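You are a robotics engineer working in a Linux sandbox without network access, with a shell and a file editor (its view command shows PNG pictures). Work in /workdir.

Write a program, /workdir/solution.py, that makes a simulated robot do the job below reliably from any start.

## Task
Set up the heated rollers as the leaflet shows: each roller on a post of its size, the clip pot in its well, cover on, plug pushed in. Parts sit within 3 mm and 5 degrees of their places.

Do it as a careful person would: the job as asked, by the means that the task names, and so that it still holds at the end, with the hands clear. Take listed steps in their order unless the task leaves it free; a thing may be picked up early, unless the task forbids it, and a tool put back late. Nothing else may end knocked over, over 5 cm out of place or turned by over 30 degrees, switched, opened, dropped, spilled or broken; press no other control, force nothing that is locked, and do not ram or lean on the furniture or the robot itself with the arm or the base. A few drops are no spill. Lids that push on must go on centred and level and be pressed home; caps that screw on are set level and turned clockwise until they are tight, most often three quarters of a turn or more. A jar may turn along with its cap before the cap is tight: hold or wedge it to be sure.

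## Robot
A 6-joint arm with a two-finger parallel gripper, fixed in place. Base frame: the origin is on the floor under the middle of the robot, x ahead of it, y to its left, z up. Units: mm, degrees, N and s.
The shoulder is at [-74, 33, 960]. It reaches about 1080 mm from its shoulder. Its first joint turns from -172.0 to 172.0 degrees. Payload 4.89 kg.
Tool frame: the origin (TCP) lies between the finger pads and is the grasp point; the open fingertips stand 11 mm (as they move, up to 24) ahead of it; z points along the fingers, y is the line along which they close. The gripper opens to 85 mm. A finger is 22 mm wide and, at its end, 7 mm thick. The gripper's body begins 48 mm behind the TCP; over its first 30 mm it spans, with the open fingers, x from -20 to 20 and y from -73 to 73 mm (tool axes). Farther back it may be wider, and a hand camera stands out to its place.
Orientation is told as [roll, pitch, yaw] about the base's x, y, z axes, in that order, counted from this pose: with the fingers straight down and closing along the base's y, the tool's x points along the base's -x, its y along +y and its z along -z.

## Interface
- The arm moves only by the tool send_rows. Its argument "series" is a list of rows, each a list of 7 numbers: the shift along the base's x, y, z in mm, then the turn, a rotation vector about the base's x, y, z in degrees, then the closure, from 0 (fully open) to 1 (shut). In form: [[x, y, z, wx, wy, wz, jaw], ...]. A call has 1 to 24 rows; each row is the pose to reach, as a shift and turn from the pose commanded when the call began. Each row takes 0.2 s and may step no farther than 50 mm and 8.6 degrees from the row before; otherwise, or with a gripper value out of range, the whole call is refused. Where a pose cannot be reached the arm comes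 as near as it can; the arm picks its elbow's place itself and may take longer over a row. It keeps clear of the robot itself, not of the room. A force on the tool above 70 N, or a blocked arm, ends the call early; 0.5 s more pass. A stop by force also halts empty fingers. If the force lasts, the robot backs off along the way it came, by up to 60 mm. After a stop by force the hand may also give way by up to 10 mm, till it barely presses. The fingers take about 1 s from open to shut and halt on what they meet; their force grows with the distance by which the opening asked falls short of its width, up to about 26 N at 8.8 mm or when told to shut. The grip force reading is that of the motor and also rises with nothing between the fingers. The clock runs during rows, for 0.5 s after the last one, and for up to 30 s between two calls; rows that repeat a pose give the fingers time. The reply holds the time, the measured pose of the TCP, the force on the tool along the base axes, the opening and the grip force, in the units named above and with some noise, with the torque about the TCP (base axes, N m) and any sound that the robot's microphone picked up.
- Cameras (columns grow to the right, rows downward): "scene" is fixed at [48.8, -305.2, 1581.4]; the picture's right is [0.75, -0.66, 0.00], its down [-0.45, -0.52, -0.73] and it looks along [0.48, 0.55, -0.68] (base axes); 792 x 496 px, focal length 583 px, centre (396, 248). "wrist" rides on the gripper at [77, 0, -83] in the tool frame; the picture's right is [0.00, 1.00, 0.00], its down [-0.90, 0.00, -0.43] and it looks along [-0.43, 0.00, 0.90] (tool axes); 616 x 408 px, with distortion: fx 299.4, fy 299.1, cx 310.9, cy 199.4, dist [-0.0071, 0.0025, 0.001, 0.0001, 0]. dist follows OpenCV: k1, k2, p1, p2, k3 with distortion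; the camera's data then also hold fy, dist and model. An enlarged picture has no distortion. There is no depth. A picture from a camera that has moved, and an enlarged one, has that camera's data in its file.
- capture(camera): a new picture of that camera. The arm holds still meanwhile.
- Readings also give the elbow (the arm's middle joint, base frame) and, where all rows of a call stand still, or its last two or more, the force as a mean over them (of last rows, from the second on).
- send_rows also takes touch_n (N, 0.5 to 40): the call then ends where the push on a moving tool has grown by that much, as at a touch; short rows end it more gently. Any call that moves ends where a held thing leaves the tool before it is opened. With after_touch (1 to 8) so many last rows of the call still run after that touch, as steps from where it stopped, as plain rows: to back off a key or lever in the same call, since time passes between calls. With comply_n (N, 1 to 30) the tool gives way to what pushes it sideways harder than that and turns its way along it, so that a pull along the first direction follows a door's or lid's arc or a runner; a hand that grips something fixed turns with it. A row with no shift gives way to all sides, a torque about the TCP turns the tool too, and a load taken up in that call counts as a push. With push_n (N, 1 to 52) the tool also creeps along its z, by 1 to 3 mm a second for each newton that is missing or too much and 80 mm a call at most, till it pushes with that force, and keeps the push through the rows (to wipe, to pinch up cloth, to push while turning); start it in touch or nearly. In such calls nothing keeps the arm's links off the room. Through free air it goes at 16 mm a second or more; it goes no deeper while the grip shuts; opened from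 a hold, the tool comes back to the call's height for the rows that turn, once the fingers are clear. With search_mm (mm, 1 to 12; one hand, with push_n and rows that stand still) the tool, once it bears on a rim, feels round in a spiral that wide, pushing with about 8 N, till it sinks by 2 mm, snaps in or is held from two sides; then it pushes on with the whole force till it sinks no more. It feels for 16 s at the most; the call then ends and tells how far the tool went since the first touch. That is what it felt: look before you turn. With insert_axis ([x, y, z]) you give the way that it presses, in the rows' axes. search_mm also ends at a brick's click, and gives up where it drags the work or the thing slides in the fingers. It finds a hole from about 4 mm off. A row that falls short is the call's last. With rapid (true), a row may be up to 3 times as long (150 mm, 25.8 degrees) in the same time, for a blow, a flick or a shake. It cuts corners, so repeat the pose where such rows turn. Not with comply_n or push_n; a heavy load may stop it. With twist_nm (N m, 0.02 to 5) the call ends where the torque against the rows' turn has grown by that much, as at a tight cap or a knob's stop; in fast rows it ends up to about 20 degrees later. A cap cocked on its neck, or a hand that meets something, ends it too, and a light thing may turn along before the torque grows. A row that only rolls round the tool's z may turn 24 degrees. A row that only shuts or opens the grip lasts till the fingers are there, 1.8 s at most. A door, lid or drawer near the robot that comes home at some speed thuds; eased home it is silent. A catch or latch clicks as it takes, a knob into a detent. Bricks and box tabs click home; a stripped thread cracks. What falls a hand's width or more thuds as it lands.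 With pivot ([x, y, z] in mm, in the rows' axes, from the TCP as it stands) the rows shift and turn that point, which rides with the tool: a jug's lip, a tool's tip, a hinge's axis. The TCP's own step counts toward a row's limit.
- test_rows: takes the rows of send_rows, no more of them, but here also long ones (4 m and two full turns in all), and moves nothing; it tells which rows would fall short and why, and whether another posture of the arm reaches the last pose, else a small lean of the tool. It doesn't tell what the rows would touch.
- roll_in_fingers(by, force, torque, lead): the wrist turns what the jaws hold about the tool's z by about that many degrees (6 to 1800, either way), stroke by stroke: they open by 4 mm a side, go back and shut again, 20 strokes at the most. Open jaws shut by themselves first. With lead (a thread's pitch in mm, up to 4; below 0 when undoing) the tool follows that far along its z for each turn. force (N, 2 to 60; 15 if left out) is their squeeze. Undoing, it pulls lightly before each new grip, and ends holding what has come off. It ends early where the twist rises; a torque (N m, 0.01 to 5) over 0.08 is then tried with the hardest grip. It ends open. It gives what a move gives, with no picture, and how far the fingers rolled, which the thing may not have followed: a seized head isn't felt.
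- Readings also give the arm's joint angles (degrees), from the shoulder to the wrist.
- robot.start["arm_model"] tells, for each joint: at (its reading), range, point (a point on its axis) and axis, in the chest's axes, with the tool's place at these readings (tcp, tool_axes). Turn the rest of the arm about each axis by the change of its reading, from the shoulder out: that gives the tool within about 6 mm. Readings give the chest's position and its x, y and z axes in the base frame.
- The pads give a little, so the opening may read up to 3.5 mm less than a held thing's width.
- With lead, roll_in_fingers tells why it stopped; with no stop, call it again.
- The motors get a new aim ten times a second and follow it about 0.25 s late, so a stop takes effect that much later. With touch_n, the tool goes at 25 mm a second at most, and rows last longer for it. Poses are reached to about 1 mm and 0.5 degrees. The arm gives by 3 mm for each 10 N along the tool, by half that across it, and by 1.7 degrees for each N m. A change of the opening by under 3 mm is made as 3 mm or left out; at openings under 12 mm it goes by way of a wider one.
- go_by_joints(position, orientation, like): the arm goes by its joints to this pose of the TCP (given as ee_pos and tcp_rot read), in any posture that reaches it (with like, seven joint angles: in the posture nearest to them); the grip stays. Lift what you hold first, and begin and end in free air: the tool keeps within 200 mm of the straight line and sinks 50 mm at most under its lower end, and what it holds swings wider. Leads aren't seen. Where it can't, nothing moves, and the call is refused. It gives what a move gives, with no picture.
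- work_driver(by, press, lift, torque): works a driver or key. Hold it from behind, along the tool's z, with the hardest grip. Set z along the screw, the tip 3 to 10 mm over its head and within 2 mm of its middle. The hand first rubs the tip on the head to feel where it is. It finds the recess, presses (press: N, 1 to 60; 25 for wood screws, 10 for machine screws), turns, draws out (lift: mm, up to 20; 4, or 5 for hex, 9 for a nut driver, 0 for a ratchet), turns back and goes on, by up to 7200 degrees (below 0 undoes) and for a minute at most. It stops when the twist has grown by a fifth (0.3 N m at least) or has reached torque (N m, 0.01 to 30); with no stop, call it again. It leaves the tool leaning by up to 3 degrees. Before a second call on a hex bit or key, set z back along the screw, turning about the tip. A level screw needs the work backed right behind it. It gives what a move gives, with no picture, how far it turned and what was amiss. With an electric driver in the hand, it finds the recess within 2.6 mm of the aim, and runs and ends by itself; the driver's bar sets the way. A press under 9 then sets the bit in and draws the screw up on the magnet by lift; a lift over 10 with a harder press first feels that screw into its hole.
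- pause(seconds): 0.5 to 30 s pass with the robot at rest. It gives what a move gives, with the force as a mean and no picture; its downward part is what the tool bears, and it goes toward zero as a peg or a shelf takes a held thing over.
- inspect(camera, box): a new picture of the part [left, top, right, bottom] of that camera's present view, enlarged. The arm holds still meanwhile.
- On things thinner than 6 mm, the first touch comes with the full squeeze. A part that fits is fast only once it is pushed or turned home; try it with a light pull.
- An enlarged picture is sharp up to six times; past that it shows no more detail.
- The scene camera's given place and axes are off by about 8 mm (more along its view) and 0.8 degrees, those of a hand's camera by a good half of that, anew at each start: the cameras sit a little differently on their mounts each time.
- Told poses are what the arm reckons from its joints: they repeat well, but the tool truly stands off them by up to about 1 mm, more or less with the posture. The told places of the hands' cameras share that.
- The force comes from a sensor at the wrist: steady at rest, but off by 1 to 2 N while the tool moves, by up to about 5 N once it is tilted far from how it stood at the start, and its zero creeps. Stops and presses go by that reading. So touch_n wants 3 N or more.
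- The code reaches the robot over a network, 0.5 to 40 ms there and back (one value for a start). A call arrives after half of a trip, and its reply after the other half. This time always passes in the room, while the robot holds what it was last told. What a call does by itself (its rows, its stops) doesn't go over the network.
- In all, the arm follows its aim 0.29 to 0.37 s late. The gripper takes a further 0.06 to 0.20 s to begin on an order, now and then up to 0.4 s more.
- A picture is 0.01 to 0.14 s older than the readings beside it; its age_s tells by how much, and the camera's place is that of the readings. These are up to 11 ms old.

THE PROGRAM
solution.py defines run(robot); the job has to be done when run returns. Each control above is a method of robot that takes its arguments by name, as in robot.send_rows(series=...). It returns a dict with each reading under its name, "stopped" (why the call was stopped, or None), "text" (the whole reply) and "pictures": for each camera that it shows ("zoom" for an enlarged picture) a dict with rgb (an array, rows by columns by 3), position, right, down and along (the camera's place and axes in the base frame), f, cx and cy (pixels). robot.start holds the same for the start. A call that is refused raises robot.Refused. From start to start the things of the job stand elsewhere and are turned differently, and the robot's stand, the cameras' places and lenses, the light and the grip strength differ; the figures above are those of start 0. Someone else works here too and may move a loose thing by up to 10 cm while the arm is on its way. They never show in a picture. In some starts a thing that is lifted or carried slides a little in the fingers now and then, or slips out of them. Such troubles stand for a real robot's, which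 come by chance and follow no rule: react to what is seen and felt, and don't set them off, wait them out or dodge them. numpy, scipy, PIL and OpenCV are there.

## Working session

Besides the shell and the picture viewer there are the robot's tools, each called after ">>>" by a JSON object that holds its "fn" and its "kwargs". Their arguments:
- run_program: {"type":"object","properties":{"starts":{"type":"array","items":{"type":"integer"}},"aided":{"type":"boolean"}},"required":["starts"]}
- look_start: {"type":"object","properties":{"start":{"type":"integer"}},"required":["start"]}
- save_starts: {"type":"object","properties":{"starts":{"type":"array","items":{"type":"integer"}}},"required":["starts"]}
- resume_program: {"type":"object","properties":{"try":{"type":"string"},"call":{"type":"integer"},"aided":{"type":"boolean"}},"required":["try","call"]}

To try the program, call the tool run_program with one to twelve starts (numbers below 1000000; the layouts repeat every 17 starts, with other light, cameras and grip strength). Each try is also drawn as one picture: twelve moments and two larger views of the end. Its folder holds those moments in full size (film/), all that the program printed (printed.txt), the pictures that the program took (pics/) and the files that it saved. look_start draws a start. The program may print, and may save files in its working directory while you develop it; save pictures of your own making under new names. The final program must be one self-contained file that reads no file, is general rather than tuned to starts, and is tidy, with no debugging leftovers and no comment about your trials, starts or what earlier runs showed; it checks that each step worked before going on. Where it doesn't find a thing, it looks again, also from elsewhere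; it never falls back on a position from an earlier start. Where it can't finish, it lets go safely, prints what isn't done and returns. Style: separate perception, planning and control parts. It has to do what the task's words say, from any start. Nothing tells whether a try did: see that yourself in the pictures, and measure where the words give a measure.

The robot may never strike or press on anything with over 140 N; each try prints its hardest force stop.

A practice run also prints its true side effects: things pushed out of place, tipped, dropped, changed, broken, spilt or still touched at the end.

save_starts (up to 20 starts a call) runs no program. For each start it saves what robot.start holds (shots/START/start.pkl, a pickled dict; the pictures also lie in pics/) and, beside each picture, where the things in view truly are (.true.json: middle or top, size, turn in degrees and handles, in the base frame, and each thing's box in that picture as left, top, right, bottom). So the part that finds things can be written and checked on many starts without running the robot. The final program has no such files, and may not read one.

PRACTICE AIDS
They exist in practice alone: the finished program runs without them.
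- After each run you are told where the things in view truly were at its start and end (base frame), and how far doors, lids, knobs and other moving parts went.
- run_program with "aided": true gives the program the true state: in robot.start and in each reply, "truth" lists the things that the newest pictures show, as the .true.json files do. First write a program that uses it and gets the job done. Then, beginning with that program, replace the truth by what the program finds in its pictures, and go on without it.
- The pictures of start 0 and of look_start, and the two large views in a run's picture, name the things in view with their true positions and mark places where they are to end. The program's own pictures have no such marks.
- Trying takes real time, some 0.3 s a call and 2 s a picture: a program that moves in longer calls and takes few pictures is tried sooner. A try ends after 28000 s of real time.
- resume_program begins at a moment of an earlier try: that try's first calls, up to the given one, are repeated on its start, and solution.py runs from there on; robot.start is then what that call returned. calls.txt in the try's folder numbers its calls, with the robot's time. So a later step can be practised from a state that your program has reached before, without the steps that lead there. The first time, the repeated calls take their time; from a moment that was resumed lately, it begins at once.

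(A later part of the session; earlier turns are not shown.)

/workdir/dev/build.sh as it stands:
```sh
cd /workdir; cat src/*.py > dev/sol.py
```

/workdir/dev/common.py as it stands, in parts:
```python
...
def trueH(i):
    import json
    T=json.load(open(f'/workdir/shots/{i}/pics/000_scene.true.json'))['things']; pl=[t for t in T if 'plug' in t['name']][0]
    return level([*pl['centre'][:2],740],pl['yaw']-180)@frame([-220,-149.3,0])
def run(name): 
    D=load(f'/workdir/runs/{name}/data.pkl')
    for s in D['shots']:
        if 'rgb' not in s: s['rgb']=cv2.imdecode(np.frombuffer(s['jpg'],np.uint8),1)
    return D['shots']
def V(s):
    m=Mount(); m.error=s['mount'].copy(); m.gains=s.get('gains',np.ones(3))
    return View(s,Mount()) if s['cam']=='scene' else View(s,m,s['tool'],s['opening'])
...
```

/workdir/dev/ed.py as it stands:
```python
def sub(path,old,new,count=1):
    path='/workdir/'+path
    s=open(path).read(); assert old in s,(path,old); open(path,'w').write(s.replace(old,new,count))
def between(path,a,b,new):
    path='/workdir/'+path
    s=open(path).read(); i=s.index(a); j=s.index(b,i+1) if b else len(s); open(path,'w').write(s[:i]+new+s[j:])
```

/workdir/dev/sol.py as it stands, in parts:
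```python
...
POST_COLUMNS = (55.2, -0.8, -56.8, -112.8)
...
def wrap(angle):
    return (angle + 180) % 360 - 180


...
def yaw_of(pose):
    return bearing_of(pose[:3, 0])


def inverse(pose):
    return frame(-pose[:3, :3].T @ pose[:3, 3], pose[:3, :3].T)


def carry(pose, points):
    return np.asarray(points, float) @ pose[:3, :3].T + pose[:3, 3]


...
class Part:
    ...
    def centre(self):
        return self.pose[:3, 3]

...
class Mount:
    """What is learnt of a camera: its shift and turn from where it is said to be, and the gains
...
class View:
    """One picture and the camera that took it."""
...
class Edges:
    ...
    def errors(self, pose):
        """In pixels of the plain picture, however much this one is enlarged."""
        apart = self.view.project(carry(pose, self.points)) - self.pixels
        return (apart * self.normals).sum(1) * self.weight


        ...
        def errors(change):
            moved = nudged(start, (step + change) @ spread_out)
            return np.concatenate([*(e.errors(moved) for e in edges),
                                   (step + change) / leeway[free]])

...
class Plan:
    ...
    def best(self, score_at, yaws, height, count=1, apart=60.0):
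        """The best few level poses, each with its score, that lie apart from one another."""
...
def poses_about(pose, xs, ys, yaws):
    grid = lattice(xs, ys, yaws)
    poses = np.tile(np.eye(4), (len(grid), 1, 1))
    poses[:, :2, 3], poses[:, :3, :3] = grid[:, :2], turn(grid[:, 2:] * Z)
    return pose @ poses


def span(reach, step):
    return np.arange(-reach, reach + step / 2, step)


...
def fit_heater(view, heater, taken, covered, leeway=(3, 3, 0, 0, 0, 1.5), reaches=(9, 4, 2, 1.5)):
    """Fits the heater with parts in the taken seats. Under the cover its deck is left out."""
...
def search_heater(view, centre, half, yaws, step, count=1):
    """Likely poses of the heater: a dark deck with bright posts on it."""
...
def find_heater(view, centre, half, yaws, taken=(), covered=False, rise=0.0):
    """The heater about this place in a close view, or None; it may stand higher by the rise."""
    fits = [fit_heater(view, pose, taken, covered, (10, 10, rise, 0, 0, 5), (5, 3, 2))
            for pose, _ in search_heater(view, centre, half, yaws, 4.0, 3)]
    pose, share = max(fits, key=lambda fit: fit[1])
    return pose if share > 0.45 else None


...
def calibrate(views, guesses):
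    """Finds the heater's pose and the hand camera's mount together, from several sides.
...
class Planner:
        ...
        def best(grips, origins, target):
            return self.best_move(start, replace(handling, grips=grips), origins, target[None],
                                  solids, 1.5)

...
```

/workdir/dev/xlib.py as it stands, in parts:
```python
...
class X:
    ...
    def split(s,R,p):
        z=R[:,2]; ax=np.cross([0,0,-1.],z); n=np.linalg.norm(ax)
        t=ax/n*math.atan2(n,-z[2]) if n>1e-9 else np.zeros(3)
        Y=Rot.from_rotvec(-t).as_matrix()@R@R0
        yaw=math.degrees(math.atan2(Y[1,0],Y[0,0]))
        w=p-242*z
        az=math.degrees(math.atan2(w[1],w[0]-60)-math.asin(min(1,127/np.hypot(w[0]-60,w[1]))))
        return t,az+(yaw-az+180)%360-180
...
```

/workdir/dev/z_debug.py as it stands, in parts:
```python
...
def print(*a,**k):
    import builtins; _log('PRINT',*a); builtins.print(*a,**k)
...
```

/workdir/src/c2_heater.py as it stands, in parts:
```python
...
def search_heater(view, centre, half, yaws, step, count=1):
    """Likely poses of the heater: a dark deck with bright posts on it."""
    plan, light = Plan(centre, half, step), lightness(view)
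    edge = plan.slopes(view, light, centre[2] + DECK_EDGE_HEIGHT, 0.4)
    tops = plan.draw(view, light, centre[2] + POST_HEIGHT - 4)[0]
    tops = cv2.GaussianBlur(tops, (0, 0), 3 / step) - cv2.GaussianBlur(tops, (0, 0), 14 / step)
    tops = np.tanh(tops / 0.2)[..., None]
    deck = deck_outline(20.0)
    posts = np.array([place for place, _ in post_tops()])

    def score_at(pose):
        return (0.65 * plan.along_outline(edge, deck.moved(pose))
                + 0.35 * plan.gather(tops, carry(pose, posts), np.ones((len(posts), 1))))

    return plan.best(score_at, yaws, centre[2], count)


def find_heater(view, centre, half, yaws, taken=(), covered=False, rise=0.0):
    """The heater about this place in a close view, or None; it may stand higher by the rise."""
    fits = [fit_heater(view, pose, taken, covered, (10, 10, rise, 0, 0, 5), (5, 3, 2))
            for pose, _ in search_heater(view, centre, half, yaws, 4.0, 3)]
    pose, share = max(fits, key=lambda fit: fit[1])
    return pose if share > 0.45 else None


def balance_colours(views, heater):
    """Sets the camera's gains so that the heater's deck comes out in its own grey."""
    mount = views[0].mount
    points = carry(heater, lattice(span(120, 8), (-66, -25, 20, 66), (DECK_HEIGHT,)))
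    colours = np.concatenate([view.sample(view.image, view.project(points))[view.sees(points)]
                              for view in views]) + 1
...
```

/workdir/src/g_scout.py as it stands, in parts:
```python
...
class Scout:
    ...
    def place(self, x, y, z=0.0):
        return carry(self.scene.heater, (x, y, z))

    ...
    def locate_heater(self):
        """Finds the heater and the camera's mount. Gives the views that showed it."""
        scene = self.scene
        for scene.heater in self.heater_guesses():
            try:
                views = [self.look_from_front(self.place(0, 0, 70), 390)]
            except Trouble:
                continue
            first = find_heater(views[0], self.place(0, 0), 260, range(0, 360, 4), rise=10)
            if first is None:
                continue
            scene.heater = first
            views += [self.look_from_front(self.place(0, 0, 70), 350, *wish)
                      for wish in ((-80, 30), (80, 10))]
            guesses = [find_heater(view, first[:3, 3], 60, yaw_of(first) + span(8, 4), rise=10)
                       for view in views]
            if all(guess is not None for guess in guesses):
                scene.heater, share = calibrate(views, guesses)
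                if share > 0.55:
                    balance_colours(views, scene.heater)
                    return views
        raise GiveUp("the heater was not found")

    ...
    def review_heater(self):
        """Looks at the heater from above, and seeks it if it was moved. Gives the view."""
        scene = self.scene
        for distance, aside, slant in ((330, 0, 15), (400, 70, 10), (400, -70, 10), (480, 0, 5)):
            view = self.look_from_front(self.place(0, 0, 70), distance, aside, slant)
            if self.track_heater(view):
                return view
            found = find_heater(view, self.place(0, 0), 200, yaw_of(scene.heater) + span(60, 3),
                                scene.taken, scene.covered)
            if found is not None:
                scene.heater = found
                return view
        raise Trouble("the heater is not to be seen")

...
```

```bash
cd /workdir && cat src/h_job.py; cat dev/z_debug.py
```

```text
class Job:
    """The steps of the leaflet, each of them checked, and the ways back from a step that failed."""

    MOST_TROUBLES = 8  # with the same things left to do
    MOST_STEPS = 150

    def __init__(self, robot):
        self.mishaps = (Trouble, robot.Refused, np.linalg.LinAlgError, cv2.error)
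        self.scene = Scene()
        self.pilot = Pilot(robot, self.scene)
        self.hand, self.planner = self.pilot.hand, self.pilot.planner
        self.scout = Scout(self.pilot, self.scene)
        self.begun = False
        self.upset = False
        self.balks = Counter()  # a kind of which no part can be taken is put off for a while

    def run(self):
        troubles = Counter()
        for _ in range(self.MOST_STEPS):
            step = self.next_step()
            if step is None:
                return
            try:
                step()
            except self.mishaps as trouble:
                print(f"Looking again: {trouble}.")
                self.upset = self.begun
                troubles[self.left_to_do()] += 1
                if max(troubles.values()) > self.MOST_TROUBLES:
                    break
        raise GiveUp("too many steps failed")

    def next_step(self):
        if not self.begun:
            return self.begin
        if self.upset:
            return self.recover
        if kinds := list(filter(self.scene.free_seats, KINDS)):
            return partial(self.bring_part, min(kinds, key=lambda kind: self.balks[kind] // 3))
        if not self.scene.covered:
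            return self.put_cover_on
        return None if self.scene.plugged else self.plug_in

    def left_to_do(self):
        scene = self.scene
        left = [f"{len(scene.free_seats(kind))} x {kind.name}" for kind in KINDS
                if scene.free_seats(kind)]
        return ", ".join(left + ["cover"] * (not scene.covered) + ["plug"] * (not scene.plugged))

    # ---- The steps

    def begin(self):
        self.scout.first_look()
        self.begun = True

    def bring_part(self, kind):
        """One move toward seating a part of this kind."""
        move = self.planner.next_part_move(self.hand.pose, kind)
        for part in self.scene.loose:
            concerned = part is move.part if move else part.kind is kind
            if not part.well_known and (concerned or self.scene.on_heater(part)):
                self.scout.examine(part)
                return
        if move is None:
            self.balks[kind] += 1
            raise Trouble(f"no {kind.name} can be taken")
        self.approach(move)
        part = self.scout.sight_part(move.part)
        move = self.planner.next_part_move(self.hand.pose, kind, only=part)
        if move is None:
            return
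        self.take(move)
        if move.home:
            self.lower_home(move, POST_HEIGHT - DECK_HEIGHT + 8)
            self.release(move)
            self.scout.confirm_part(Part(kind, move.target))
        else:
            self.set_down(move, move.place)
            put = Part(part.kind, move.target)
            self.scene.add(replace(put, shuffles=(part.shuffles + 1) * (abs(put.tilt - part.tilt) < 5)))

    def put_cover_on(self):
        scene, scout = self.scene, self.scout
        scout.find_cover()
        if not scene.cover_over_heater:
            scout.check_seats()
        if not scene.filled:
            raise Trouble("a part has left its place")
        move = self.planned(self.planner.cover_move)
        self.approach(move)
        scene.loose_cover = scout.sight_thing(move, scene.loose_cover)
        move = self.planned(self.planner.cover_move)
        self.take(move)
        self.lower_home(move, 20.0)
        self.hand.feel(shifted(self.hand.pose, -Z * 10), 10.0, 2.0)
        self.release(move)
        scout.confirm_cover()

    def plug_in(self):
        scene, scout = self.scene, self.scout
        if scout.plug_is_in():
            return
        scout.find_plug()
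        move = self.planned(self.planner.plug_move)
        self.approach(move)
        scene.loose_plug = scout.sight_thing(move, scene.loose_plug)
        move = self.planned(self.planner.plug_move)
        self.take(move)
        if move.then:
            move = self.change_grip(move)
        self.gauge_hold(move)
        self.push_home(move)
        self.release(move)

    def recover(self):
        """Empties the hand and, while there are parts to seat, brings them up to date."""
        about = self.hand.pose[:3, 3]
        self.empty_hand()
        if not self.scene.filled:
            self.scout.check_seats()
            self.scout.survey(about)
        self.upset = False

    # ---- Taking and putting

    def planned(self, plan):
        move = plan(self.hand.pose)
        if move is None:
            raise Trouble("the next thing is out of reach")
        return move

    def approach(self, move):
        if abs(self.hand.opening - move.opening) > 2:
            self.hand.set_fingers(move.opening)
        self.pilot.travel(move.behind(move.pick))

    def take(self, move):
        hand, name = self.hand, move.handling.name
        if max(gap(hand.pose, move.behind(move.pick))) > 0.8:
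            self.approach(move)
        self.scout.fresh = False
        if move.part:
            self.scene.loose.remove(move.part)
        if hand.feel(move.pick, 6.0) and gap(hand.pose, move.pick)[0] > 2.5:
            self.planner.failed_picks.append(move.pick)
            raise Trouble(f"the fingers met something on their way to the {name}")
        hand.set_fingers(0.0)
        if not hand.holds(move.grip.width):
            self.planner.failed_picks.append(move.pick)
            raise Trouble(f"the fingers did not close on the {name}")
        if move.handling.name == "cover":
            self.scene.loose_cover = None
        self.pilot.held = move
        hand.move(move.above(move.pick))

    def release(self, move):
        self.hand.set_fingers(move.opening)
        self.pilot.held = None
        self.hand.move(move.behind(self.hand.pose))

    def set_down(self, move, pose):
        """Brings the tool down to this pose, or to where the thing touches, and lets go."""
        self.pilot.travel(move.above(pose))
        self.hand.feel(shifted(pose, -Z * 3), 4.0, 4.0)
        self.release(move)

    def line_up(self, move):
        """Checks the hold and the heater from over the seat. False if the heater was moved."""
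        scene, view = self.scene, self.pilot.snap()
        self.scout.check_hold(view, move)
        if move.part:
            view = view.hiding([Part(move.part.kind, view.tool @ inverse(move.grip.tool)).solid])
        seat = inverse(scene.heater) @ move.target
        in_place = self.scout.track_heater(view)
        if not in_place:
            self.scout.review_heater()
        move.target, cost = self.planner.best_target(
            self.hand.pose, move.handling, move.grip,
            scene.heater @ seat @ (SPINS if move.part else SPINS[:1]), scene.solids(), 0.0)
        if cost == np.inf:
            raise Trouble(f"the {move.handling.name} cannot be put home in this grip")
        return in_place

    def lower_home(self, move, free_height):
        """Lowers the thing into its seat, feeling its way for the last stretch."""
        hand = self.hand
        for attempt in range(4):
            self.pilot.travel(move.above(move.place))
            if not self.line_up(move):
                continue
            if max(gap(hand.pose, move.above(move.place))) > 3:
                continue
            hand.move(shifted(move.place, Z * free_height))
            hand.feel(shifted(move.place, -Z * 6), 7.0)
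            if attempt and hand.short_of(move.place, -Z) > 2.5:
                hand.search(-Z)
            if hand.short_of(move.place, -Z) <= 2.5:
                return
            hand.move(move.above(move.place))
        raise Trouble(f"the {move.handling.name} does not go home")

    def change_grip(self, move):
        """Draws the plug's low end along the table, pressing, until it lies level in the fingers."""
        hand, after = self.hand, move.then
        drag = after.origin[:3, 0] * DRAG
        self.pilot.travel(after.above(shifted(after.pick, -drag)))
        self.pilot.held = after
        hand.press_down(shifted(after.pick, -Z * 2), drag / 14)
        hand.move(after.above(hand.pose))
        return after

    def gauge_hold(self, move):
        """Notes how the plug sits in the fingers; its height there is felt against the table."""
        hand, rest = self.hand, self.planner.touch_down(move)
        self.pilot.travel(move.above(rest @ move.grip.tool))
        self.scout.check_hold(self.pilot.snap(), move)
        down = rest @ move.grip.tool
        if not hand.feel(shifted(down, -Z * 8), 4.0, 3.0):
            raise Trouble("the plug does not touch the table")
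        hand.nudge(-Z * 2)
        move.grip = Grip(shifted(move.grip.tool, Z * hand.short_of(down, -Z)), move.grip.width)
        hand.move(move.above(hand.pose))

    def push_home(self, move):
        """Pushes the plug into the inlet until it snaps."""
        hand, inward = self.hand, move.target[:3, 0]
        self.pilot.travel(self.planner.run_up(move))
        hand.feel(move.drawn_back(LEAST_RUN_UP), 6.0)
        hand.settle(move.drawn_back(LEAST_RUN_UP))
        hand.nudge(np.zeros(3))
        unloaded, hand.snapped = hand.force, False
        hand.feel(move.drawn_back(NOSE_LENGTH - 5), 7.0, 2.0)
        if hand.short_of(move.place, inward) > NOSE_LENGTH - 3:
            hand.search(inward, width=4.0)
        if hand.short_of(move.place, inward) <= NOSE_LENGTH - 2:
            hand.push_in(move.drawn_back(-4), inward, unloaded)
        if not hand.snapped:
            back = LEAST_RUN_UP + 4 - hand.short_of(move.place, inward)
            hand.move(shifted(hand.pose, -inward * back))
            raise Trouble("the plug does not snap in")

    def empty_hand(self):
        """Puts what the fingers hold back where it came from, or else straight down; backs away."""
        hand, move = self.hand, self.pilot.held
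        if move and hand.holds(move.grip.width):
            if route := self.planner.route(hand.pose, move.above(move.pick), *self.pilot.bulk):
                hand.move(*route)
            with suppress(Trouble):
                hand.feel(shifted(hand.pose, Z * (self.scene.table - hand.pose[2, 3])), 4.0, 4.0)
            self.release(move)
        self.pilot.held = None
        if hand.closure == 1:
            hand.set_fingers(max(hand.opening + 10, 15))
        if hand.pose[2, 3] < self.scene.table + 160:
            hand.move(self.planner.way_out(hand.pose))

    def let_go(self):
        """Leaves nothing in the fingers, and the hand clear of the things."""
        if self.begun:
            with suppress(*self.mishaps):
                self.empty_hand()
            with suppress(*self.mishaps):
                self.scout.look_from_front(self.scout.place(0, 0, 70), 400)


def run(robot):
    job = Job(robot)
    try:
        job.run()
    except GiveUp as reason:
        job.let_go()
        print(f"Not done, as {reason}: {job.left_to_do()}.")
    else:
        print("Done: rollers and pot seated, cover on, plug in.")


# ---- development only: logging
import pickle as _pk, time as _time, traceback as _tb, sys as _sys
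np.set_printoptions(precision=1, suppress=True, linewidth=200)
_LOG=[]; _SHOTS=[]; _J={}
def _log(*a):
    j=_J.get('job'); t=j.hand.reading['time'] if j else 0
    _LOG.append(f"{t:6.1f} "+' '.join(str(x) for x in a))
def _truth(name,near):
    L=[t for t in (_J.get('truth') or []) if name.split()[0] in t['name']]
    return min(L,key=lambda t:np.linalg.norm(np.array(t['centre'])-near)) if L else None
def _err(name,c):
    t=_truth(name,c)
    return '' if t is None else f"err{c-np.array(t['centre'])} ttilt {t['tilt']}"
def _rel(p): return carry(inverse(_J['job'].scene.heater),p)
def _wrap(cls,name,after=None,before=None):
    f=getattr(cls,name)
    def g(self,*a,**k):
        if before: before(self,*a,**k)
        r=f(self,*a,**k)
        if after: after(self,r,*a,**k)
        return r
    setattr(cls,name,g)
def _picture(self,camera='wrist',box=None):
    r=self.robot.capture(camera=camera) if box is None else self.robot.inspect(camera=camera,box=[int(v) for v in box])
    p=r['pictures']['zoom' if box is not None else camera]
    if r.get('truth'): _J['truth']=r['truth']
    fr=[f.name for f in _tb.extract_stack()[:-1] if f.name not in('g','snap','look_at','look_from_front','<listcomp>','look_round')][-1]
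    j=_J['job']; sc=j.scene; mv=j.pilot.held
    s={k:v for k,v in p.items() if k!='rgb'}
    s.update(jpg=cv2.imencode('.webp',p['rgb'],[cv2.IMWRITE_WEBP_QUALITY,97])[1].tobytes(),tag=fr,cam=camera,tool=self.pose,opening=self.opening,truth=r.get('truth'),time=self.reading['time'],mount=j.pilot.mount.error.copy(),gains=j.pilot.mount.gains.copy(),
      scene=dict(heater=sc.heater,leaflet=sc.leaflet,mat=sc.mat,loose_cover=sc.loose_cover,loose_plug=sc.loose_plug,covered=sc.covered),loose=[(KINDS.index(q.kind),q.pose) for q in sc.loose],taken=[SEATS.index(x) for x in sc.taken],held=mv and (mv.handling.name,mv.grip.tool,mv.target))
    _SHOTS.append(s); _log(f'#{len(_SHOTS)-1}',fr)
    return p
Hand.picture=_picture
_fit=fit_outline
def fit_outline(views,outline_of,pose,leeway,reaches,pivot=None):
    r=_fit(views,outline_of,pose,leeway,reaches,pivot)
    who=_sys._getframe(1).f_code.co_name; who2=_sys._getframe(2).f_code.co_name
    if who in('sight_thing','confirm_cover','plug_is_in') or who2 in('track_heater','confirm_part'):
        base=pose if pivot is None else pivot; d=inverse(base)@r[0]@inverse(pose)@base
        _log('   fit',who if who not in('fit_heater','fit_part') else who2,d[:3,3],turn_vector(d[:3,:3]),f'share {r[1]:.2f}')
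    return r
_held=fit_held
def fit_held(v,o,e,sw):
    p,sh=_held(v,o,e,sw); piv=v.tool@frame(Z*12); d=inverse(piv)@p@inverse(e)@piv
    _log('   fit held',d[:3,3],turn_vector(d[:3,:3]),f'share {sh:.2f}'); return p,sh
_stray=stray_colour
def stray_colour(*a):
    r=_stray(*a)
    if r>20: _log('   stray',round(r))
    return r
_verdict=verdict_on
def verdict_on(part,*a):
    r=_verdict(part,*a)
    if r is False: _log('   verdict no',part.kind.name,_rel(part.centre))
    return r
def _sent(self,r,rows,**k):
    if k or r: _log('   send',len(rows),k,(r or '')[:60],'F',self.force,_rel(self.pose[:3,3]),[l for l in self.reading['text'].splitlines() if 'heard' in l] or '')
    elif 'heard' in self.reading['text']: _log('   ',[l for l in self.reading['text'].splitlines() if 'heard' in l])
_wrap(Hand,'send',_sent)
_wrap(Hand,'nudge',lambda s,r,sh:_log('   nudge',sh,'F',s.force,_rel(s.pose[:3,3]),s.pose[:3,2]@_J['job'].scene.heater[:3,:3]*57.3))
_wrap(Job,'gauge_hold',lambda s,r,m:_log('   gauged',m.grip.tips,round(m.grip.slant,1)),lambda s,m:_log('   before',m.grip.tips,round(m.grip.slant,1)))
def _parts(self,r,*a,**k):
    sc=self.scene; _log('survey: taken',len(sc.taken),'missing',[sc.missing(k) for k in KINDS],'mat',None if sc.mat is None else _rel(sc.mat[:3,3]),'leaf',None if sc.leaflet is None else _rel(sc.leaflet[:3,3]),'H',sc.heater[:3,3],round(yaw_of(sc.heater),2),'mount',self.pilot.mount.error,'gains',self.pilot.mount.gains*100)
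    for q in sc.loose: _log('     ',q.kind.name,_rel(q.centre),round(q.tilt),f'{q.score:.2f}',round(q.top_evidence) if q.top_evidence<1e9 else '',_err(q.kind.name,q.centre))
_wrap(Scout,'survey',_parts)
def _ex(self,r,part):
    q=self.scene.loose[-1] if self.scene.loose else part; _log('examined',q.kind.name,_rel(q.centre),'axis',q.axis@self.scene.heater[:3,:3],round(q.tilt),f'{q.score:.2f}',round(q.top_evidence),'moved',q.centre-part.centre,_err(q.kind.name,q.centre))
_wrap(Scout,'examine',_ex)
_wrap(Scout,'sight_part',lambda s,q,part:_log('   sighted',q.centre-part.centre,f'{q.score:.2f}',_err(q.kind.name,q.centre)))
_wrap(Job,'take',lambda s,r,m:_log('   took',s.hand.opening),lambda s,m:_log('TAKE',m.handling.name,_rel(m.origin[:3,3]),'home' if m.home else 'aside',_rel(m.target[:3,3]),'slant',round(m.grip.slant),'tilt',round(angle_between(m.pick[:3,2],-Z)),f'cost {m.cost:.1f}'))
def _relz(s,m):
    d=inverse(m.place)@s.hand.pose; _log('   release, off',d[:3,3],turn_vector(d[:3,:3]))
_wrap(Job,'release',None,_relz)
_run=run
def print(*a,**k):
    import builtins; _log('PRINT',*a); builtins.print(*a,**k)
def run(robot):
    init=Job.__init__
    def keep(self,r): init(self,r); _J['job']=self
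    Job.__init__=keep; t0=_time.time()
    try: _run(robot)
    except Exception: _log(_tb.format_exc()); print(_tb.format_exc()[-600:])
    finally:
        _log('real',round(_time.time()-t0),'cpu',round(_time.process_time()))
        open('log.txt','w').write('\n'.join(_LOG)+'\n'); _pk.dump(dict(shots=_SHOTS,start={k:v for k,v in robot.start.items() if k not in('pictures',)}),open('data.pkl','wb'))
```

```bash
cd /workdir/dev && nproc && ls ../runs | wc -l && cat > t28.py <<'E'
from common import *
import sys
def trueheater(name):
    return trueH(int(name.split('start')[1])%17)
for name in sys.argv[1:]:
    S=run(name); H=trueheater(name)
    print(name,H[:3,3],yaw_of(H))
    for i,s in enumerate(S):
        if s['tag'] not in('locate_heater','heater_guesses','first_look'): break
        v=V(s)
        if s['cam']=='scene':
            base=np.array([-74,33,740.])
            print(i,'scene',[(carry(inverse(H),p[:3,3])[:2].round(),round(wrap(yaw_of(p)-yaw_of(H))),round(sc,2)) for p,sc in search_heater(v,base+X*240,900,range(0,360,4),6.0,3)]); continue
        print(i,s['tag'],'mount',s['mount'],'eye',carry(inverse(H),v.eye))
        if s['tag']!='locate_heater': continue
        c=s['scene']['heater'][:3,3]
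        for p,sc in search_heater(v,c,260,range(0,360,4),4.0,4):
            q,sh=fit_heater(v,p,(),False,(10,10,10,0,0,5),(5,3,2))
            print('    ',carry(inverse(H),p[:3,3]),round(wrap(yaw_of(p)-yaw_of(H))),round(sc,2),'->',carry(inverse(H),q[:3,3]),round(wrap(yaw_of(q)-yaw_of(H)),1),round(sh,2))
E
python3 t28.py 018_start251 017_start251
```

```text
2
75
018_start251 [604.7 260.  740. ] -89.99999999999999
0 scene [(array([-13.,  23.]), -2, 0.72), (array([-73.,  23.]), 178, 0.58), (array([47., 17.]), -2, 0.54)]
1 locate_heater mount [0. 0. 0. 0. 0. 0.] eye [ -13.  -114.4  436.7]
     [ 2.  -0.8  0. ] 2 0.57 -> [ 2.75 -2.42  4.46] 0.1 0.84
     [-58.   -0.8   0. ] 178 0.45 -> [-61.21  -2.79   5.02] 179.9 0.27
     [62.  -0.8  0. ] 2 0.35 -> [58.61 -2.39  4.81] 0.1 0.61
     [-114.    51.2    0. ] 178 0.31 -> [-113.32   48.04   -0.25] 176.4 0.1
2 locate_heater mount [0. 0. 0. 0. 0. 0.] eye [-169.7  -34.1  377.5]
     [-1.25 -6.42  4.45] 2 0.59 -> [-2.16 -4.15  2.76] -0.1 0.92
     [-61.25  -2.42   4.45] 178 0.46 -> [-59.07  -4.25   1.73] 179.9 0.25
     [58.75 -2.42  4.45] 2 0.43 -> [54.24 -4.2   2.2 ] -0.0 0.63
     [-121.25  -10.42    4.45] -178 0.35 -> [-118.37   -8.88    1.6 ] -176.8 0.17
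3 locate_heater mount [0. 0. 0. 0. 0. 0.] eye [ 62.7 -13.2 419.5]
     [2.75 1.58 4.45] -2 0.54 -> [0.77 3.08 3.66] 0.1 0.78
     [-61.25   1.58   4.45] -178 0.43 -> [-63.44   3.21   2.89] -180.0 0.33
     [-173.25    1.58    4.45] 178 0.35 -> [-175.54    2.61    2.44] -179.6 0.24
     [102.75 157.58   4.45] -170 0.33 -> [101.2  161.11  -1.01] -169.5 0.09
4 locate_heater mount [23.67 28.31 13.64 -0.56  1.57 -1.17] eye [-96.65 -82.41 434.23]
     [-30.   35.2   0. ] 2 0.62 -> [-29.36  35.54   0.63] 1.5 0.79
     [-90.   31.2   0. ] -178 0.44 -> [-88.86  35.64 -17.26] -178.3 0.27
     [30.  35.2  0. ] 2 0.43 -> [26.79 37.03  0.55] 1.5 0.61
     [90.  39.2  0. ] 2 0.35 -> [82.51 38.54  0.87] 1.6 0.48
5 locate_heater mount [23.67 28.31 13.64 -0.56  1.57 -1.17] eye [-174.55   29.89  376.54]
     [30.64 35.54  0.65] 2 0.58 -> [25.3  36.17  7.03] 1.8 0.88
     [90.64 39.54  0.65] 2 0.47 -> [81.41 37.99  6.76] 1.8 0.75
     [-29.36  35.54   0.65] -178 0.46 -> [-30.69  34.92   5.33] -178.3 0.27
     [-89.36  31.54   0.65] -178 0.39 -> [-93.26  32.99   5.34] -178.3 0.25
6 locate_heater mount [23.67 28.31 13.64 -0.56  1.57 -1.17] eye [ -2.56   7.67 406.33]
     [-37.36 -24.46   0.65] 2 0.56 -> [-36.51 -24.06  -4.59] 1.4 0.8
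     [-97.36 -28.46   0.65] -178 0.44 -> [-95.77 -27.34   9.28] -178.7 0.24
     [ 22.64 -24.46   0.65] 2 0.31 -> [ 19.7  -22.51  -3.8 ] 1.4 0.64
     [ 74.64 215.54   0.65] -30 0.28 -> [ 76.88 219.88  -4.81] -29.8 0.11
7 first_look mount [ 0.84 -0.37  3.49 -0.11  0.44 -0.26] eye [ 174.19 -107.5   482.44]
8 first_look mount [ 0.84 -0.37  3.49 -0.11  0.44 -0.26] eye [-351.09 -113.03  426.6 ]
9 first_look mount [ 0.84 -0.37  3.49 -0.11  0.44 -0.26] eye [-242.1    4.6  407.5]
10 first_look mount [ 0.84 -0.37  3.49 -0.11  0.44 -0.26] eye [-422.87  -12.5   378.5 ]
017_start251 [604.7 260.  740. ] -89.99999999999999
0 scene [(array([-13.,  23.]), -2, 0.72), (array([-73.,  23.]), 178, 0.58), (array([47., 17.]), -2, 0.54)]
1 locate_heater mount [0. 0. 0. 0. 0. 0.] eye [ -12.7 -114.3  436.7]
     [ 2.  -0.8  0. ] 2 0.58 -> [ 2.82 -2.4   4.49] 0.0 0.84
     [-58.   -0.8   0. ] 178 0.45 -> [-61.24  -2.84   5.59] -179.9 0.28
     [62.  -0.8  0. ] 2 0.35 -> [58.69 -2.38  4.81] 0.1 0.61
     [-118.    47.2    0. ] 178 0.31 -> [-114.17   46.07    0.09] 177.9 0.11
2 locate_heater mount [0. 0. 0. 0. 0. 0.] eye [-170.   -34.1  377.9]
     [-1.18 -6.41  4.51] 2 0.59 -> [-2.19 -4.21  2.87] -0.1 0.91
     [-61.18  -2.41   4.51] 178 0.45 -> [-59.87  -2.9    5.18] 177.6 0.13
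     [58.82 -2.41  4.51] 2 0.43 -> [54.26 -4.24  2.21] -0.0 0.62
     [-121.18   -2.41    4.51] 178 0.34 -> [-121.84   -4.35    2.38] -180.0 0.26
3 locate_heater mount [0. 0. 0. 0. 0. 0.] eye [ 63.2 -12.3 418.9]
     [2.82 1.59 4.51] -2 0.53 -> [0.7  3.17 3.4 ] 0.1 0.79
     [-61.18   1.59   4.51] -178 0.43 -> [-63.52   3.28   2.78] -179.9 0.32
     [-173.18    1.59    4.51] 178 0.34 -> [-175.62    2.47    2.21] -179.5 0.23
     [102.82 157.59   4.51] -170 0.33 -> [100.09 158.54   2.  ] -169.3 0.1
4 locate_heater mount [24.23 28.06 14.53 -0.54  1.64 -1.65] eye [-96.89 -81.82 433.26]
     [-30.   35.2   0. ] 2 0.63 -> [-30.3   36.05  -0.34] 2.0 0.81
     [-90.   35.2   0. ] -178 0.45 -> [-94.3   33.22   3.72] -177.8 0.29
     [30.  39.2  0. ] 2 0.45 -> [25.7  37.93 -0.09] 2.0 0.6
     [90.  39.2  0. ] 2 0.33 -> [85.94 39.91  2.  ] 1.7 0.23
5 locate_heater mount [24.23 28.06 14.53 -0.54  1.64 -1.65] eye [-175.1    28.69  374.53]
     [29.72 36.06 -0.41] 2 0.56 -> [25.25 37.72  6.02] 2.2 0.88
     [89.72 40.06 -0.41] 2 0.49 -> [81.41 39.99  5.69] 2.3 0.72
     [-30.28  36.06  -0.41] -178 0.49 -> [-31.35  35.83   4.73] -177.8 0.27
     [-90.28  32.06  -0.41] -178 0.37 -> [-93.57  33.55   4.59] -177.9 0.25
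6 locate_heater mount [24.23 28.06 14.53 -0.54  1.64 -1.65] eye [ -3.89   8.02 404.59]
     [-34.28 -27.94  -0.41] 2 0.54 -> [-35.86 -25.02  -5.48] 1.9 0.8
     [-94.28 -27.94  -0.41] -178 0.46 -> [-94.35 -29.11  11.41] -178.2 0.3
     [ 25.72 -23.94  -0.41] 2 0.29 -> [ 20.32 -23.04  -4.79] 1.9 0.62
     [-154.28  -27.94   -0.41] -2 0.28 -> [-147.92  -28.94   -4.51] 1.9 0.6
7 locate_heater mount [13.89 14.42  6.   -0.32  0.63 -0.9 ] eye [ 32.5  -98.19 436.45]
     [-14.   15.2   0. ] 2 0.59 -> [-14.02  15.04   4.04] 1.1 0.8
     [-74.   11.2   0. ] -178 0.48 -> [-75.73  15.41 -14.26] -178.9 0.31
     [-134.    11.2    0. ] -178 0.37 -> [-134.14   12.82    0.94] -178.9 0.18
     [46.  15.2  0. ] 2 0.35 -> [42.11 15.86  4.98] 1.1 0.57
8 locate_heater mount [13.89 14.42  6.   -0.32  0.63 -0.9 ] eye [-172.61   -2.95  378.97]
     [13.98 19.04  4.03] 2 0.69 -> [11.47 16.93  5.91] 1.1 0.93
     [73.98 19.04  4.03] 2 0.51 -> [67.86 17.97  5.31] 1.1 0.63
     [-46.02  15.04   4.03] -178 0.47 -> [-43.21  15.9    4.41] -179.0 0.27
     [133.98  23.04   4.03] 2 0.36 -> [130.53  19.03   4.85] 1.1 0.19
9 locate_heater mount [13.89 14.42  6.   -0.32  0.63 -0.9 ] eye [ 28.39  -5.47 416.3 ]
     [-18.02 -12.96   4.03] 2 0.57 -> [-19.01 -11.72   0.26] 1.1 0.79
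     [-78.02 -12.96   4.03] -178 0.43 -> [-82.82 -12.84   0.39] -178.9 0.3
     [93.98 -8.96  4.03] 2 0.34 -> [93.18 -9.6   0.16] 1.1 0.46
     [113.98 143.04   4.03] 94 0.28 -> [114.39 142.68   3.73] 92.6 0.09
10 first_look mount [ 1.13 -0.57  3.43 -0.13  0.39  0.09] eye [ 230.16 -109.29  480.64]
11 first_look mount [ 1.13 -0.57  3.43 -0.13  0.39  0.09] eye [-296.73 -112.17  426.58]
12 first_look mount [ 1.13 -0.57  3.43 -0.13  0.39  0.09] eye [-186.95    4.7   407.59]
13 first_look mount [ 1.13 -0.57  3.43 -0.13  0.39  0.09] eye [-373.51  -15.32  425.32]
```

```bash
cd /workdir/dev && cat > t29.py <<'E'
from common import *
import sys, sol
name=sys.argv[1]
S=run(name); H=trueH(int(name.split('start')[1])%17)
m=Mount(); views=[View(s,m,s['tool'],s['opening']) for s in S[1:4]]
first=find_heater(views[0],S[1]['scene']['heater'][:3,3],260,range(0,360,4),rise=10)
guesses=[find_heater(view, first[:3, 3], 60, yaw_of(first) + span(8, 4), rise=10) for view in views]
for g,v in zip(guesses,views): print(carry(inverse(H),g[:3,3]),wrap(yaw_of(g)-yaw_of(H)),'tool yaw',yaw_of(v.tool)-yaw_of(H))
sr=sol.solve_robustly
def spy(errors,count,spread):
    r=sr(errors,count,spread)
    if count==10: print('  ',spread,r,np.median(np.abs(errors(r))).round(2))
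    return r
sol.solve_robustly=spy
p,sh=calibrate(views,guesses); print(carry(inverse(H),p[:3,3]),sh,m.error)
E
python3 t29.py 018_start251
```

```text
[ 2.75 -2.42  4.46] 0.0770935349947024 tool yaw 268.1
[-58.05  -4.1    2.73] -0.04564937701948679 tool yaw 190.09999999999997
[56.73  3.2   3.56] 0.15418740633771222 tool yaw -10.000000000000014
   5.0 [  16.37   21.38 -133.58  -40.02   56.65   29.54  150.59    2.99  -15.53   37.13] 1.91
   1.0 [ -46.67   13.63  125.74   40.65  -29.15   -1.03 -130.15   -3.05   16.18  -37.65] 0.56
   0.3 [-1.47  0.2   4.9   0.88 -3.94 -1.04 -4.66 -0.43  0.9  -0.66] 0.62
   5.0 [-0.92  0.45  4.78  0.61  2.69  2.91 -4.32  0.15 -0.28 -0.68] 0.39
   1.0 [ 0.05  0.36  2.48 -0.32  0.38  1.41 -2.16  0.03 -0.06  0.28] 0.39
   0.3 [ 0.66 -0.36 -4.38 -0.35 -2.73 -3.09  3.83 -0.22  0.34  0.4 ] 0.38
   5.0 [-0.54  0.37  4.97  0.16  3.24  3.93 -4.65  0.3  -0.45 -0.24] 0.37
   1.0 [-0.16 -0.13 -1.03  0.31 -1.03 -0.87  1.07 -0.05  0.21 -0.26] 0.37
   0.3 [ 0.67 -0.31 -4.73 -0.46 -2.2  -3.72  4.11 -0.31  0.24  0.48] 0.37
   5.0 [-0.58  0.54  7.03  0.1   3.51  5.39 -6.26  0.4  -0.48 -0.19] 0.37
   1.0 [-0.05 -0.11 -1.25  0.19 -0.86 -0.96  1.22 -0.05  0.16 -0.16] 0.36
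   0.3 [ 0.43 -0.34 -4.39 -0.13 -2.8  -3.51  4.14 -0.27  0.39  0.23] 0.38
   5.0 [-0.28  0.06  1.89  0.31  1.04  2.42 -1.59  0.28 -0.12 -0.34] 0.32
   1.0 [-0.03 -0.07 -0.46  0.13 -0.59 -0.32  0.59 -0.01  0.11 -0.1 ] 0.32
   0.3 [ 0.62 -0.15 -3.41 -0.55 -0.88 -2.81  2.93 -0.26  0.02  0.56] 0.34
[-29.19  33.06   3.04] 0.45492957746478874 [23.33 28.25 14.69 -0.51  1.62 -1.19]
```

```bash
cd /workdir/dev && python3 - <<'E'
from ed import *
sub('../src/c2_heater.py','''    return plan.best(score_at, yaws, centre[2], count)


def find_heater(view, centre, half, yaws, taken=(), covered=False, rise=0.0):
    """The heater about this place in a close view, or None; it may stand higher by the rise."""
    fits = [fit_heater(view, pose, taken, covered, (10, 10, rise, 0, 0, 5), (5, 3, 2))
            for pose, _ in search_heater(view, centre, half, yaws, 4.0, 3)]
    pose, share = max(fits, key=lambda fit: fit[1])
    return pose if share > 0.45 else None
''','''    return plan.best(score_at, yaws, centre[2], count)


def find_heater(view, centre, yaws, taken=(), covered=False, rise=0.0):
    """The heater about this place in a close view, or None; it may stand higher by the rise."""

    def best_fit(poses):
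        return max((fit_heater(view, pose, taken, covered, (10, 10, rise, 0, 0, 5), (5, 3, 2))
                    for pose in poses), key=lambda fit: fit[1])

    pose, _ = best_fit(pose for pose, _ in search_heater(view, centre, 300, yaws, 4.0, 3))
    # Most of the outline also fits one column of posts farther along.
    pitch = POST_COLUMNS[0] - POST_COLUMNS[1]
    pose, share = best_fit(poses_about(pose, (-pitch, 0, pitch), (0,), (0,)))
    return pose if share > 0.45 else None
''')
sub('../src/g_scout.py','''self.place(0, 0), 260, range(0, 360, 4), rise=10)''','''self.place(0, 0), range(0, 360, 4), rise=10)''')
sub('../src/g_scout.py','''first[:3, 3], 60, yaw_of(first)''','''first[:3, 3], yaw_of(first)''')
sub('../src/g_scout.py','''self.place(0, 0), 200, yaw_of(scene.heater) + span(60, 3),''','''self.place(0, 0), yaw_of(scene.heater) + span(60, 3),''')
E
cat > t30.py <<'E'
from common import *
import sys
for name in sorted(os.path.basename(os.path.dirname(p)) for a in sys.argv[1:] for p in glob.glob(f'../runs/{a}*/data.pkl')):
    S=run(name); H=trueH(int(name.split('start')[1])%17)
    if len(S)<9 or S[1]['tag']!='locate_heater': continue
    t=time.time()
    m=Mount(); views=[View(s,m,s['tool'],s['opening']) for s in S[1:4]]
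    first=find_heater(views[0],S[1]['scene']['heater'][:3,3],range(0,360,4),rise=10)
    guesses=[find_heater(view, first[:3, 3], yaw_of(first) + span(8, 4), rise=10) for view in views]
    p,sh=calibrate(views,guesses); e=m.error.copy()
    fl=[s for s in S[:20] if s['tag']=='first_look'][:4]
    more=[View(s,m,s['tool'],s['opening']) for s in fl]
    p2,sh2=calibrate(views+more,[p]*7)
    print(name,[float(np.linalg.norm(g[:2,3]-H[:2,3]).round()) for g in guesses],carry(inverse(H),p[:3,3]),round(sh,2),e,'|',carry(inverse(H),p2[:3,3]),round(sh2,2),round(time.time()-t),flush=True)
E
(python3 t30.py 011 012 013 014 015 > /tmp/o1.txt 2>&1 &) ; sleep 3; python3 t30.py 016 017 018 > /tmp/o2.txt 2>&1; cat /tmp/o1.txt /tmp/o2.txt
```

```text
Traceback (most recent call last):
  File "/workdir/dev/t30.py", line 8, in <module>
    first=find_heater(views[0],S[1]['scene']['heater'][:3,3],range(0,360,4),rise=10)
TypeError: find_heater() missing 1 required positional argument: 'yaws'
Traceback (most recent call last):
  File "/workdir/dev/t30.py", line 8, in <module>
    first=find_heater(views[0],S[1]['scene']['heater'][:3,3],range(0,360,4),rise=10)
TypeError: find_heater() missing 1 required positional argument: 'yaws'Traceback (most recent call last):
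  File "<stdin>", line 2, in <module>
  File "/workdir/dev/ed.py", line 3, in sub
    s=open(path).read(); assert old in s,(path,old); open(path,'w').write(s.replace(old,new,count))
      ~~~~^^^^^^
FileNotFoundError: [Errno 2] No such file or directory: '/workdir/../src/c2_heater.py'
```

```bash
cd /workdir/dev && cat ed.py && python3 - <<'E'
from ed import *
sub('src/c2_heater.py','''def find_heater(view, centre, half, yaws, taken=(), covered=False, rise=0.0):
    """The heater about this place in a close view, or None; it may stand higher by the rise."""
    fits = [fit_heater(view, pose, taken, covered, (10, 10, rise, 0, 0, 5), (5, 3, 2))
            for pose, _ in search_heater(view, centre, half, yaws, 4.0, 3)]
    pose, share = max(fits, key=lambda fit: fit[1])
    return pose if share > 0.45 else None
''','''def find_heater(view, centre, yaws, taken=(), covered=False, rise=0.0):
    """The heater about this place in a close view, or None; it may stand higher by the rise."""

    def best_fit(poses):
        return max((fit_heater(view, pose, taken, covered, (10, 10, rise, 0, 0, 5), (5, 3, 2))
                    for pose in poses), key=lambda fit: fit[1])

    pose, _ = best_fit(pose for pose, _ in search_heater(view, centre, 300, yaws, 4.0, 3))
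    # Most of the outline also fits one column of posts farther along.
    pitch = POST_COLUMNS[0] - POST_COLUMNS[1]
    pose, share = best_fit(poses_about(pose, (-pitch, 0, pitch), (0,), (0,)))
    return pose if share > 0.45 else None
''')
sub('src/g_scout.py','''self.place(0, 0), 260, range(0, 360, 4), rise=10)''','''self.place(0, 0), range(0, 360, 4), rise=10)''')
sub('src/g_scout.py','''first[:3, 3], 60, yaw_of(first)''','''first[:3, 3], yaw_of(first)''')
sub('src/g_scout.py','''self.place(0, 0), 200, yaw_of(scene.heater) + span(60, 3),''','''self.place(0, 0), yaw_of(scene.heater) + span(60, 3),''')
E
(python3 t30.py 011 012 013 014 015 > /tmp/o1.txt 2>&1 &) ; sleep 3; python3 t30.py 016 017 018 > /tmp/o2.txt 2>&1; sleep 20; cat /tmp/o1.txt /tmp/o2.txt
```

```text
def sub(path,old,new,count=1):
    path='/workdir/'+path
    s=open(path).read(); assert old in s,(path,old); open(path,'w').write(s.replace(old,new,count))
def between(path,a,b,new):
    path='/workdir/'+path
    s=open(path).read(); i=s.index(a); j=s.index(b,i+1) if b else len(s); open(path,'w').write(s[:i]+new+s[j:])
011_start0 [8.0, 8.0, 7.0] [-0.91  0.02  0.09] 0.88 [ 2.62  3.64  4.02 -0.37  0.27 -0.86] | [-0.85  0.11  0.29] 0.85 1
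011_start14 [1.0, 3.0, 2.0] [ 0.45 -0.41 -1.75] 0.81 [-3.46  0.6  -4.71  0.11  0.34  0.02] | [ 0.12 -0.34 -0.64] 0.79 1
011_start2 [3.0, 3.0, 3.0] [-0.2  -0.37 -0.05] 0.85 [-0.19  1.64 -3.6   0.52  0.24 -0.61] | [-0.19 -0.36 -0.06] 0.83 1
011_start4 [2.0, 7.0, 2.0] [ 0.16  1.95 -0.6 ] 0.83 [-2.85  4.41  8.47  0.5   0.23 -0.65] | [ 0.02  1.91 -0.1 ] 0.8 1
011_start7 [7.0, 7.0, 6.0] [-0.4  -0.38 -0.92] 0.78 [ 3.29  1.3   2.14 -0.12  0.51 -0.58] | [-0.55 -0.29 -0.29] 0.8 1
011_start8 [6.0, 5.0, 6.0] [-0.22 -0.12  0.59] 0.89 [-1.01 -3.86 -1.47  0.18 -0.26  0.51] | [-0.17 -0.11  0.41] 0.87 1
012_start171 [6.0, 6.0, 7.0] [ 0.06  0.02 -1.09] 0.82 [-3.7   2.18 -5.11 -0.36 -0.3   0.08] | [-0.15 -0.07 -0.24] 0.81 1
012_start173 [7.0, 6.0, 8.0] [-0.82 -0.21  0.03] 0.85 [-4.79 -0.97  6.08  0.55 -0.26  0.16] | [-0.84 -0.29  0.48] 0.84 1
012_start175 [5.0, 5.0, 4.0] [-0.36 -0.13 -0.71] 0.86 [ 1.9   3.78  0.36  0.1   0.22 -0.34] | [-0.57 -0.1   0.12] 0.82 1
012_start176 [3.0, 4.0, 2.0] [-0.94  0.41  0.74] 0.85 [-1.59  3.07  1.41  0.08  0.15  0.28] | [-0.99  0.46  0.72] 0.83 1
012_start177 [3.0, 2.0, 3.0] [0.47 0.31 1.13] 0.83 [ 1.57  0.24  0.72  0.28  0.05 -0.29] | [0.37 0.28 1.54] 0.85 1
012_start179 [8.0, 6.0, 7.0] [-1.35 -0.59 -1.09] 0.85 [-3.31  1.75 -7.49 -0.14 -0.49  0.02] | [-1.47 -0.41 -0.02] 0.81 1
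012_start180 [1.0, 2.0, 1.0] [-1.02  0.44  0.42] 0.89 [ 0.97  0.31  0.71 -0.1   0.02 -0.15] | [-1.    0.42  0.46] 0.86 1
012_start181 [8.0, 10.0, 4.0] [-1.06 -0.22 -0.33] 0.88 [-3.15  0.37 14.05 -0.23  0.22  0.18] | [-1.04 -0.25 -0.3 ] 0.87 1
012_start182 [7.0, 6.0, 8.0] [-0.65  0.64  0.07] 0.83 [ 2.73  1.25 -0.05  0.06  0.71 -0.86] | [-0.73  0.73  0.36] 0.81 1
012_start183 [4.0, 4.0, 4.0] [-0.3   0.04  0.35] 0.86 [-0.52  5.2  -1.86  0.12 -0.09 -0.32] | [-0.28  0.04  0.51] 0.83 1
012_start185 [5.0, 4.0, 3.0] [ 0.19  0.87 -1.43] 0.86 [ 0.19 -2.09 -4.21  0.03  0.01 -0.38] | [-0.03  0.93 -0.57] 0.8 1
012_start186 [3.0, 4.0, 1.0] [-1.45  0.15 -0.39] 0.86 [-1.43  1.8   0.55 -0.15  0.25 -0.11] | [-1.49  0.06 -0.2 ] 0.83 1
016_start204 [3.0, 2.0, 2.0] [-1.18  0.17 -0.07] 0.88 [-2.02  2.49 -6.62  0.11  0.    0.32] | [-1.16  0.16 -0.11] 0.85 1
016_start211 [6.0, 6.0, 4.0] [-0.94 -0.61 -1.11] 0.81 [-0.59  4.66  0.02 -0.03  0.39  0.1 ] | [-1.02 -0.62 -0.6 ] 0.83 1
016_start213 [3.0, 2.0, 3.0] [ 0.3   0.51 -0.42] 0.87 [-0.82 -0.21 -0.57  0.31  0.28 -0.41] | [ 0.2   0.52 -0.02] 0.85 1
016_start214 [4.0, 2.0, 6.0] [0.47 1.37 0.31] 0.87 [ 0.04  3.87 -2.5  -0.08  0.38  0.07] | [0.53 1.36 0.25] 0.84 1
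016_start215 [2.0, 2.0, 3.0] [ 0.36 -0.87  0.24] 0.89 [-0.32 -2.15  3.65  0.33  0.01 -0.19] | [ 0.27 -0.87  1.02] 0.87 1
016_start216 [5.0, 6.0, 5.0] [ 0.38 -0.27 -0.25] 0.85 [-2.93 -0.04 -5.3   0.48 -0.06  0.06] | [ 0.25 -0.27  0.47] 0.83 1
016_start217 [4.0, 6.0, 5.0] [1.02 0.84 0.92] 0.86 [-6.    3.32 -8.81 -0.07  0.14 -0.31] | [1.06 0.79 0.84] 0.84 1
016_start218 [4.0, 4.0, 4.0] [-0.58 -0.23  0.53] 0.85 [-2.95  1.36 -7.27  0.1  -0.06  0.09] | [-0.57 -0.25  0.38] 0.83 1
016_start219 [4.0, 1.0, 5.0] [-0.67  1.15  0.95] 0.9 [-1.74 -2.24  1.31  0.12  0.57 -0.17] | [-0.69  0.99  0.99] 0.86 1
016_start220 [2.0, 2.0, 2.0] [-0.03  0.2   0.46] 0.88 [ 0.58  3.79 -2.5   0.14 -0.02  0.09] | [-0.07  0.07  0.43] 0.84 1
016_start228 [2.0, 2.0, 1.0] [0.   0.69 0.02] 0.82 [-2.27  2.78 -0.68  0.53  0.16 -0.47] | [-0.08  0.68  0.49] 0.83 1
016_start229 [8.0, 10.0, 7.0] [-0.42 -0.73 -0.13] 0.84 [ 3.27  3.64  8.35  0.26  0.53 -0.09] | [-0.66 -0.84  0.45] 0.82 1
017_start238 [2.0, 2.0, 5.0] [0.46 0.62 0.17] 0.86 [-3.3   6.2  -5.29  0.16  0.34 -0.72] | [0.45 0.61 0.24] 0.85 1
017_start239 [4.0, 2.0, 5.0] [-0.29 -1.11 -0.48] 0.88 [-3.37  0.44  2.1   0.47  0.02 -0.15] | [-0.39 -0.92  0.56] 0.84 1
017_start240 [3.0, 4.0, 2.0] [ 0.12  0.53 -0.24] 0.82 [-2.93  1.63 -7.05  0.29  0.29  0.36] | [ 0.04  0.42 -0.05] 0.81 1
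017_start241 [1.0, 2.0, 3.0] [-0.72  0.08  0.43] 0.86 [-0.56 -0.93  6.36  0.38  0.05 -0.37] | [-0.64  0.01  0.27] 0.82 1
017_start243 [3.0, 3.0, 4.0] [0.21 0.43 0.59] 0.91 [ 0.46  4.79 -0.41  0.22  0.01 -0.79] | [0.27 0.44 0.67] 0.89 1
017_start244 [2.0, 3.0, 3.0] [-0.73  0.65  0.13] 0.87 [ 1.48  3.79 -1.95  0.04 -0.03 -0.42] | [-0.71  0.63  0.17] 0.86 1
017_start245 [5.0, 6.0, 4.0] [-0.97  0.26 -0.44] 0.83 [-0.97  5.08  2.23  0.03  0.24 -0.29] | [-1.06  0.29  0.07] 0.84 1
017_start246 [6.0, 7.0, 5.0] [-0.17  0.08  0.08] 0.86 [-0.21 -1.41 -9.55  0.27 -0.1   0.03] | [-0.2   0.06  0.18] 0.84 1
017_start248 [8.0, 6.0, 7.0] [ 0.17  1.75 -0.03] 0.87 [-0.64 -2.61 -2.28  0.43  0.34  0.09] | [ 0.15  1.8  -0.08] 0.85 1
017_start251 [4.0, 5.0, 3.0] [-0.86 -0.36 -0.01] 0.85 [ 0.67 -0.29  3.51 -0.09  0.49 -0.13] | [-0.86 -0.38 -0.1 ] 0.82 1
017_start253 [4.0, 3.0, 4.0] [-0.26  1.61  0.09] 0.87 [-0.   -1.49 -2.86  0.04  0.12 -0.4 ] | [-0.28  1.64  0.58] 0.82 1
017_start254 [6.0, 5.0, 5.0] [-1.28  0.72  0.42] 0.87 [-2.68  0.12  0.21  0.44 -0.24 -0.02] | [-1.29  0.71  0.34] 0.85 1
018_start238 [2.0, 2.0, 5.0] [0.43 0.53 0.25] 0.89 [-2.73  6.09 -5.37  0.14  0.28 -0.62] | [0.44 0.51 0.2 ] 0.86 1
018_start240 [3.0, 4.0, 2.0] [ 0.02  0.58 -0.22] 0.83 [-2.42  1.47 -7.1   0.27  0.22  0.47] | [-0.06  0.42 -0.05] 0.79 1
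018_start241 [1.0, 2.0, 3.0] [-0.53  0.06  0.33] 0.86 [-0.31 -0.75  6.35  0.42 -0.   -0.35] | [-0.53 -0.02  0.24] 0.82 1
018_start243 [3.0, 3.0, 4.0] [0.25 0.43 0.61] 0.9 [ 0.5   4.71 -0.43  0.2   0.01 -0.82] | [0.3  0.43 0.6 ] 0.88 1
018_start245 [5.0, 6.0, 4.0] [-0.92  0.26 -0.39] 0.82 [-0.68  5.17  2.24  0.04  0.2  -0.16] | [-1.03  0.3   0.11] 0.83 1
018_start251 [4.0, 5.0, 3.0] [-0.82 -0.34 -0.01] 0.85 [ 0.87 -0.23  3.59 -0.09  0.44 -0.05] | [-0.79 -0.33 -0.06] 0.82 1
```

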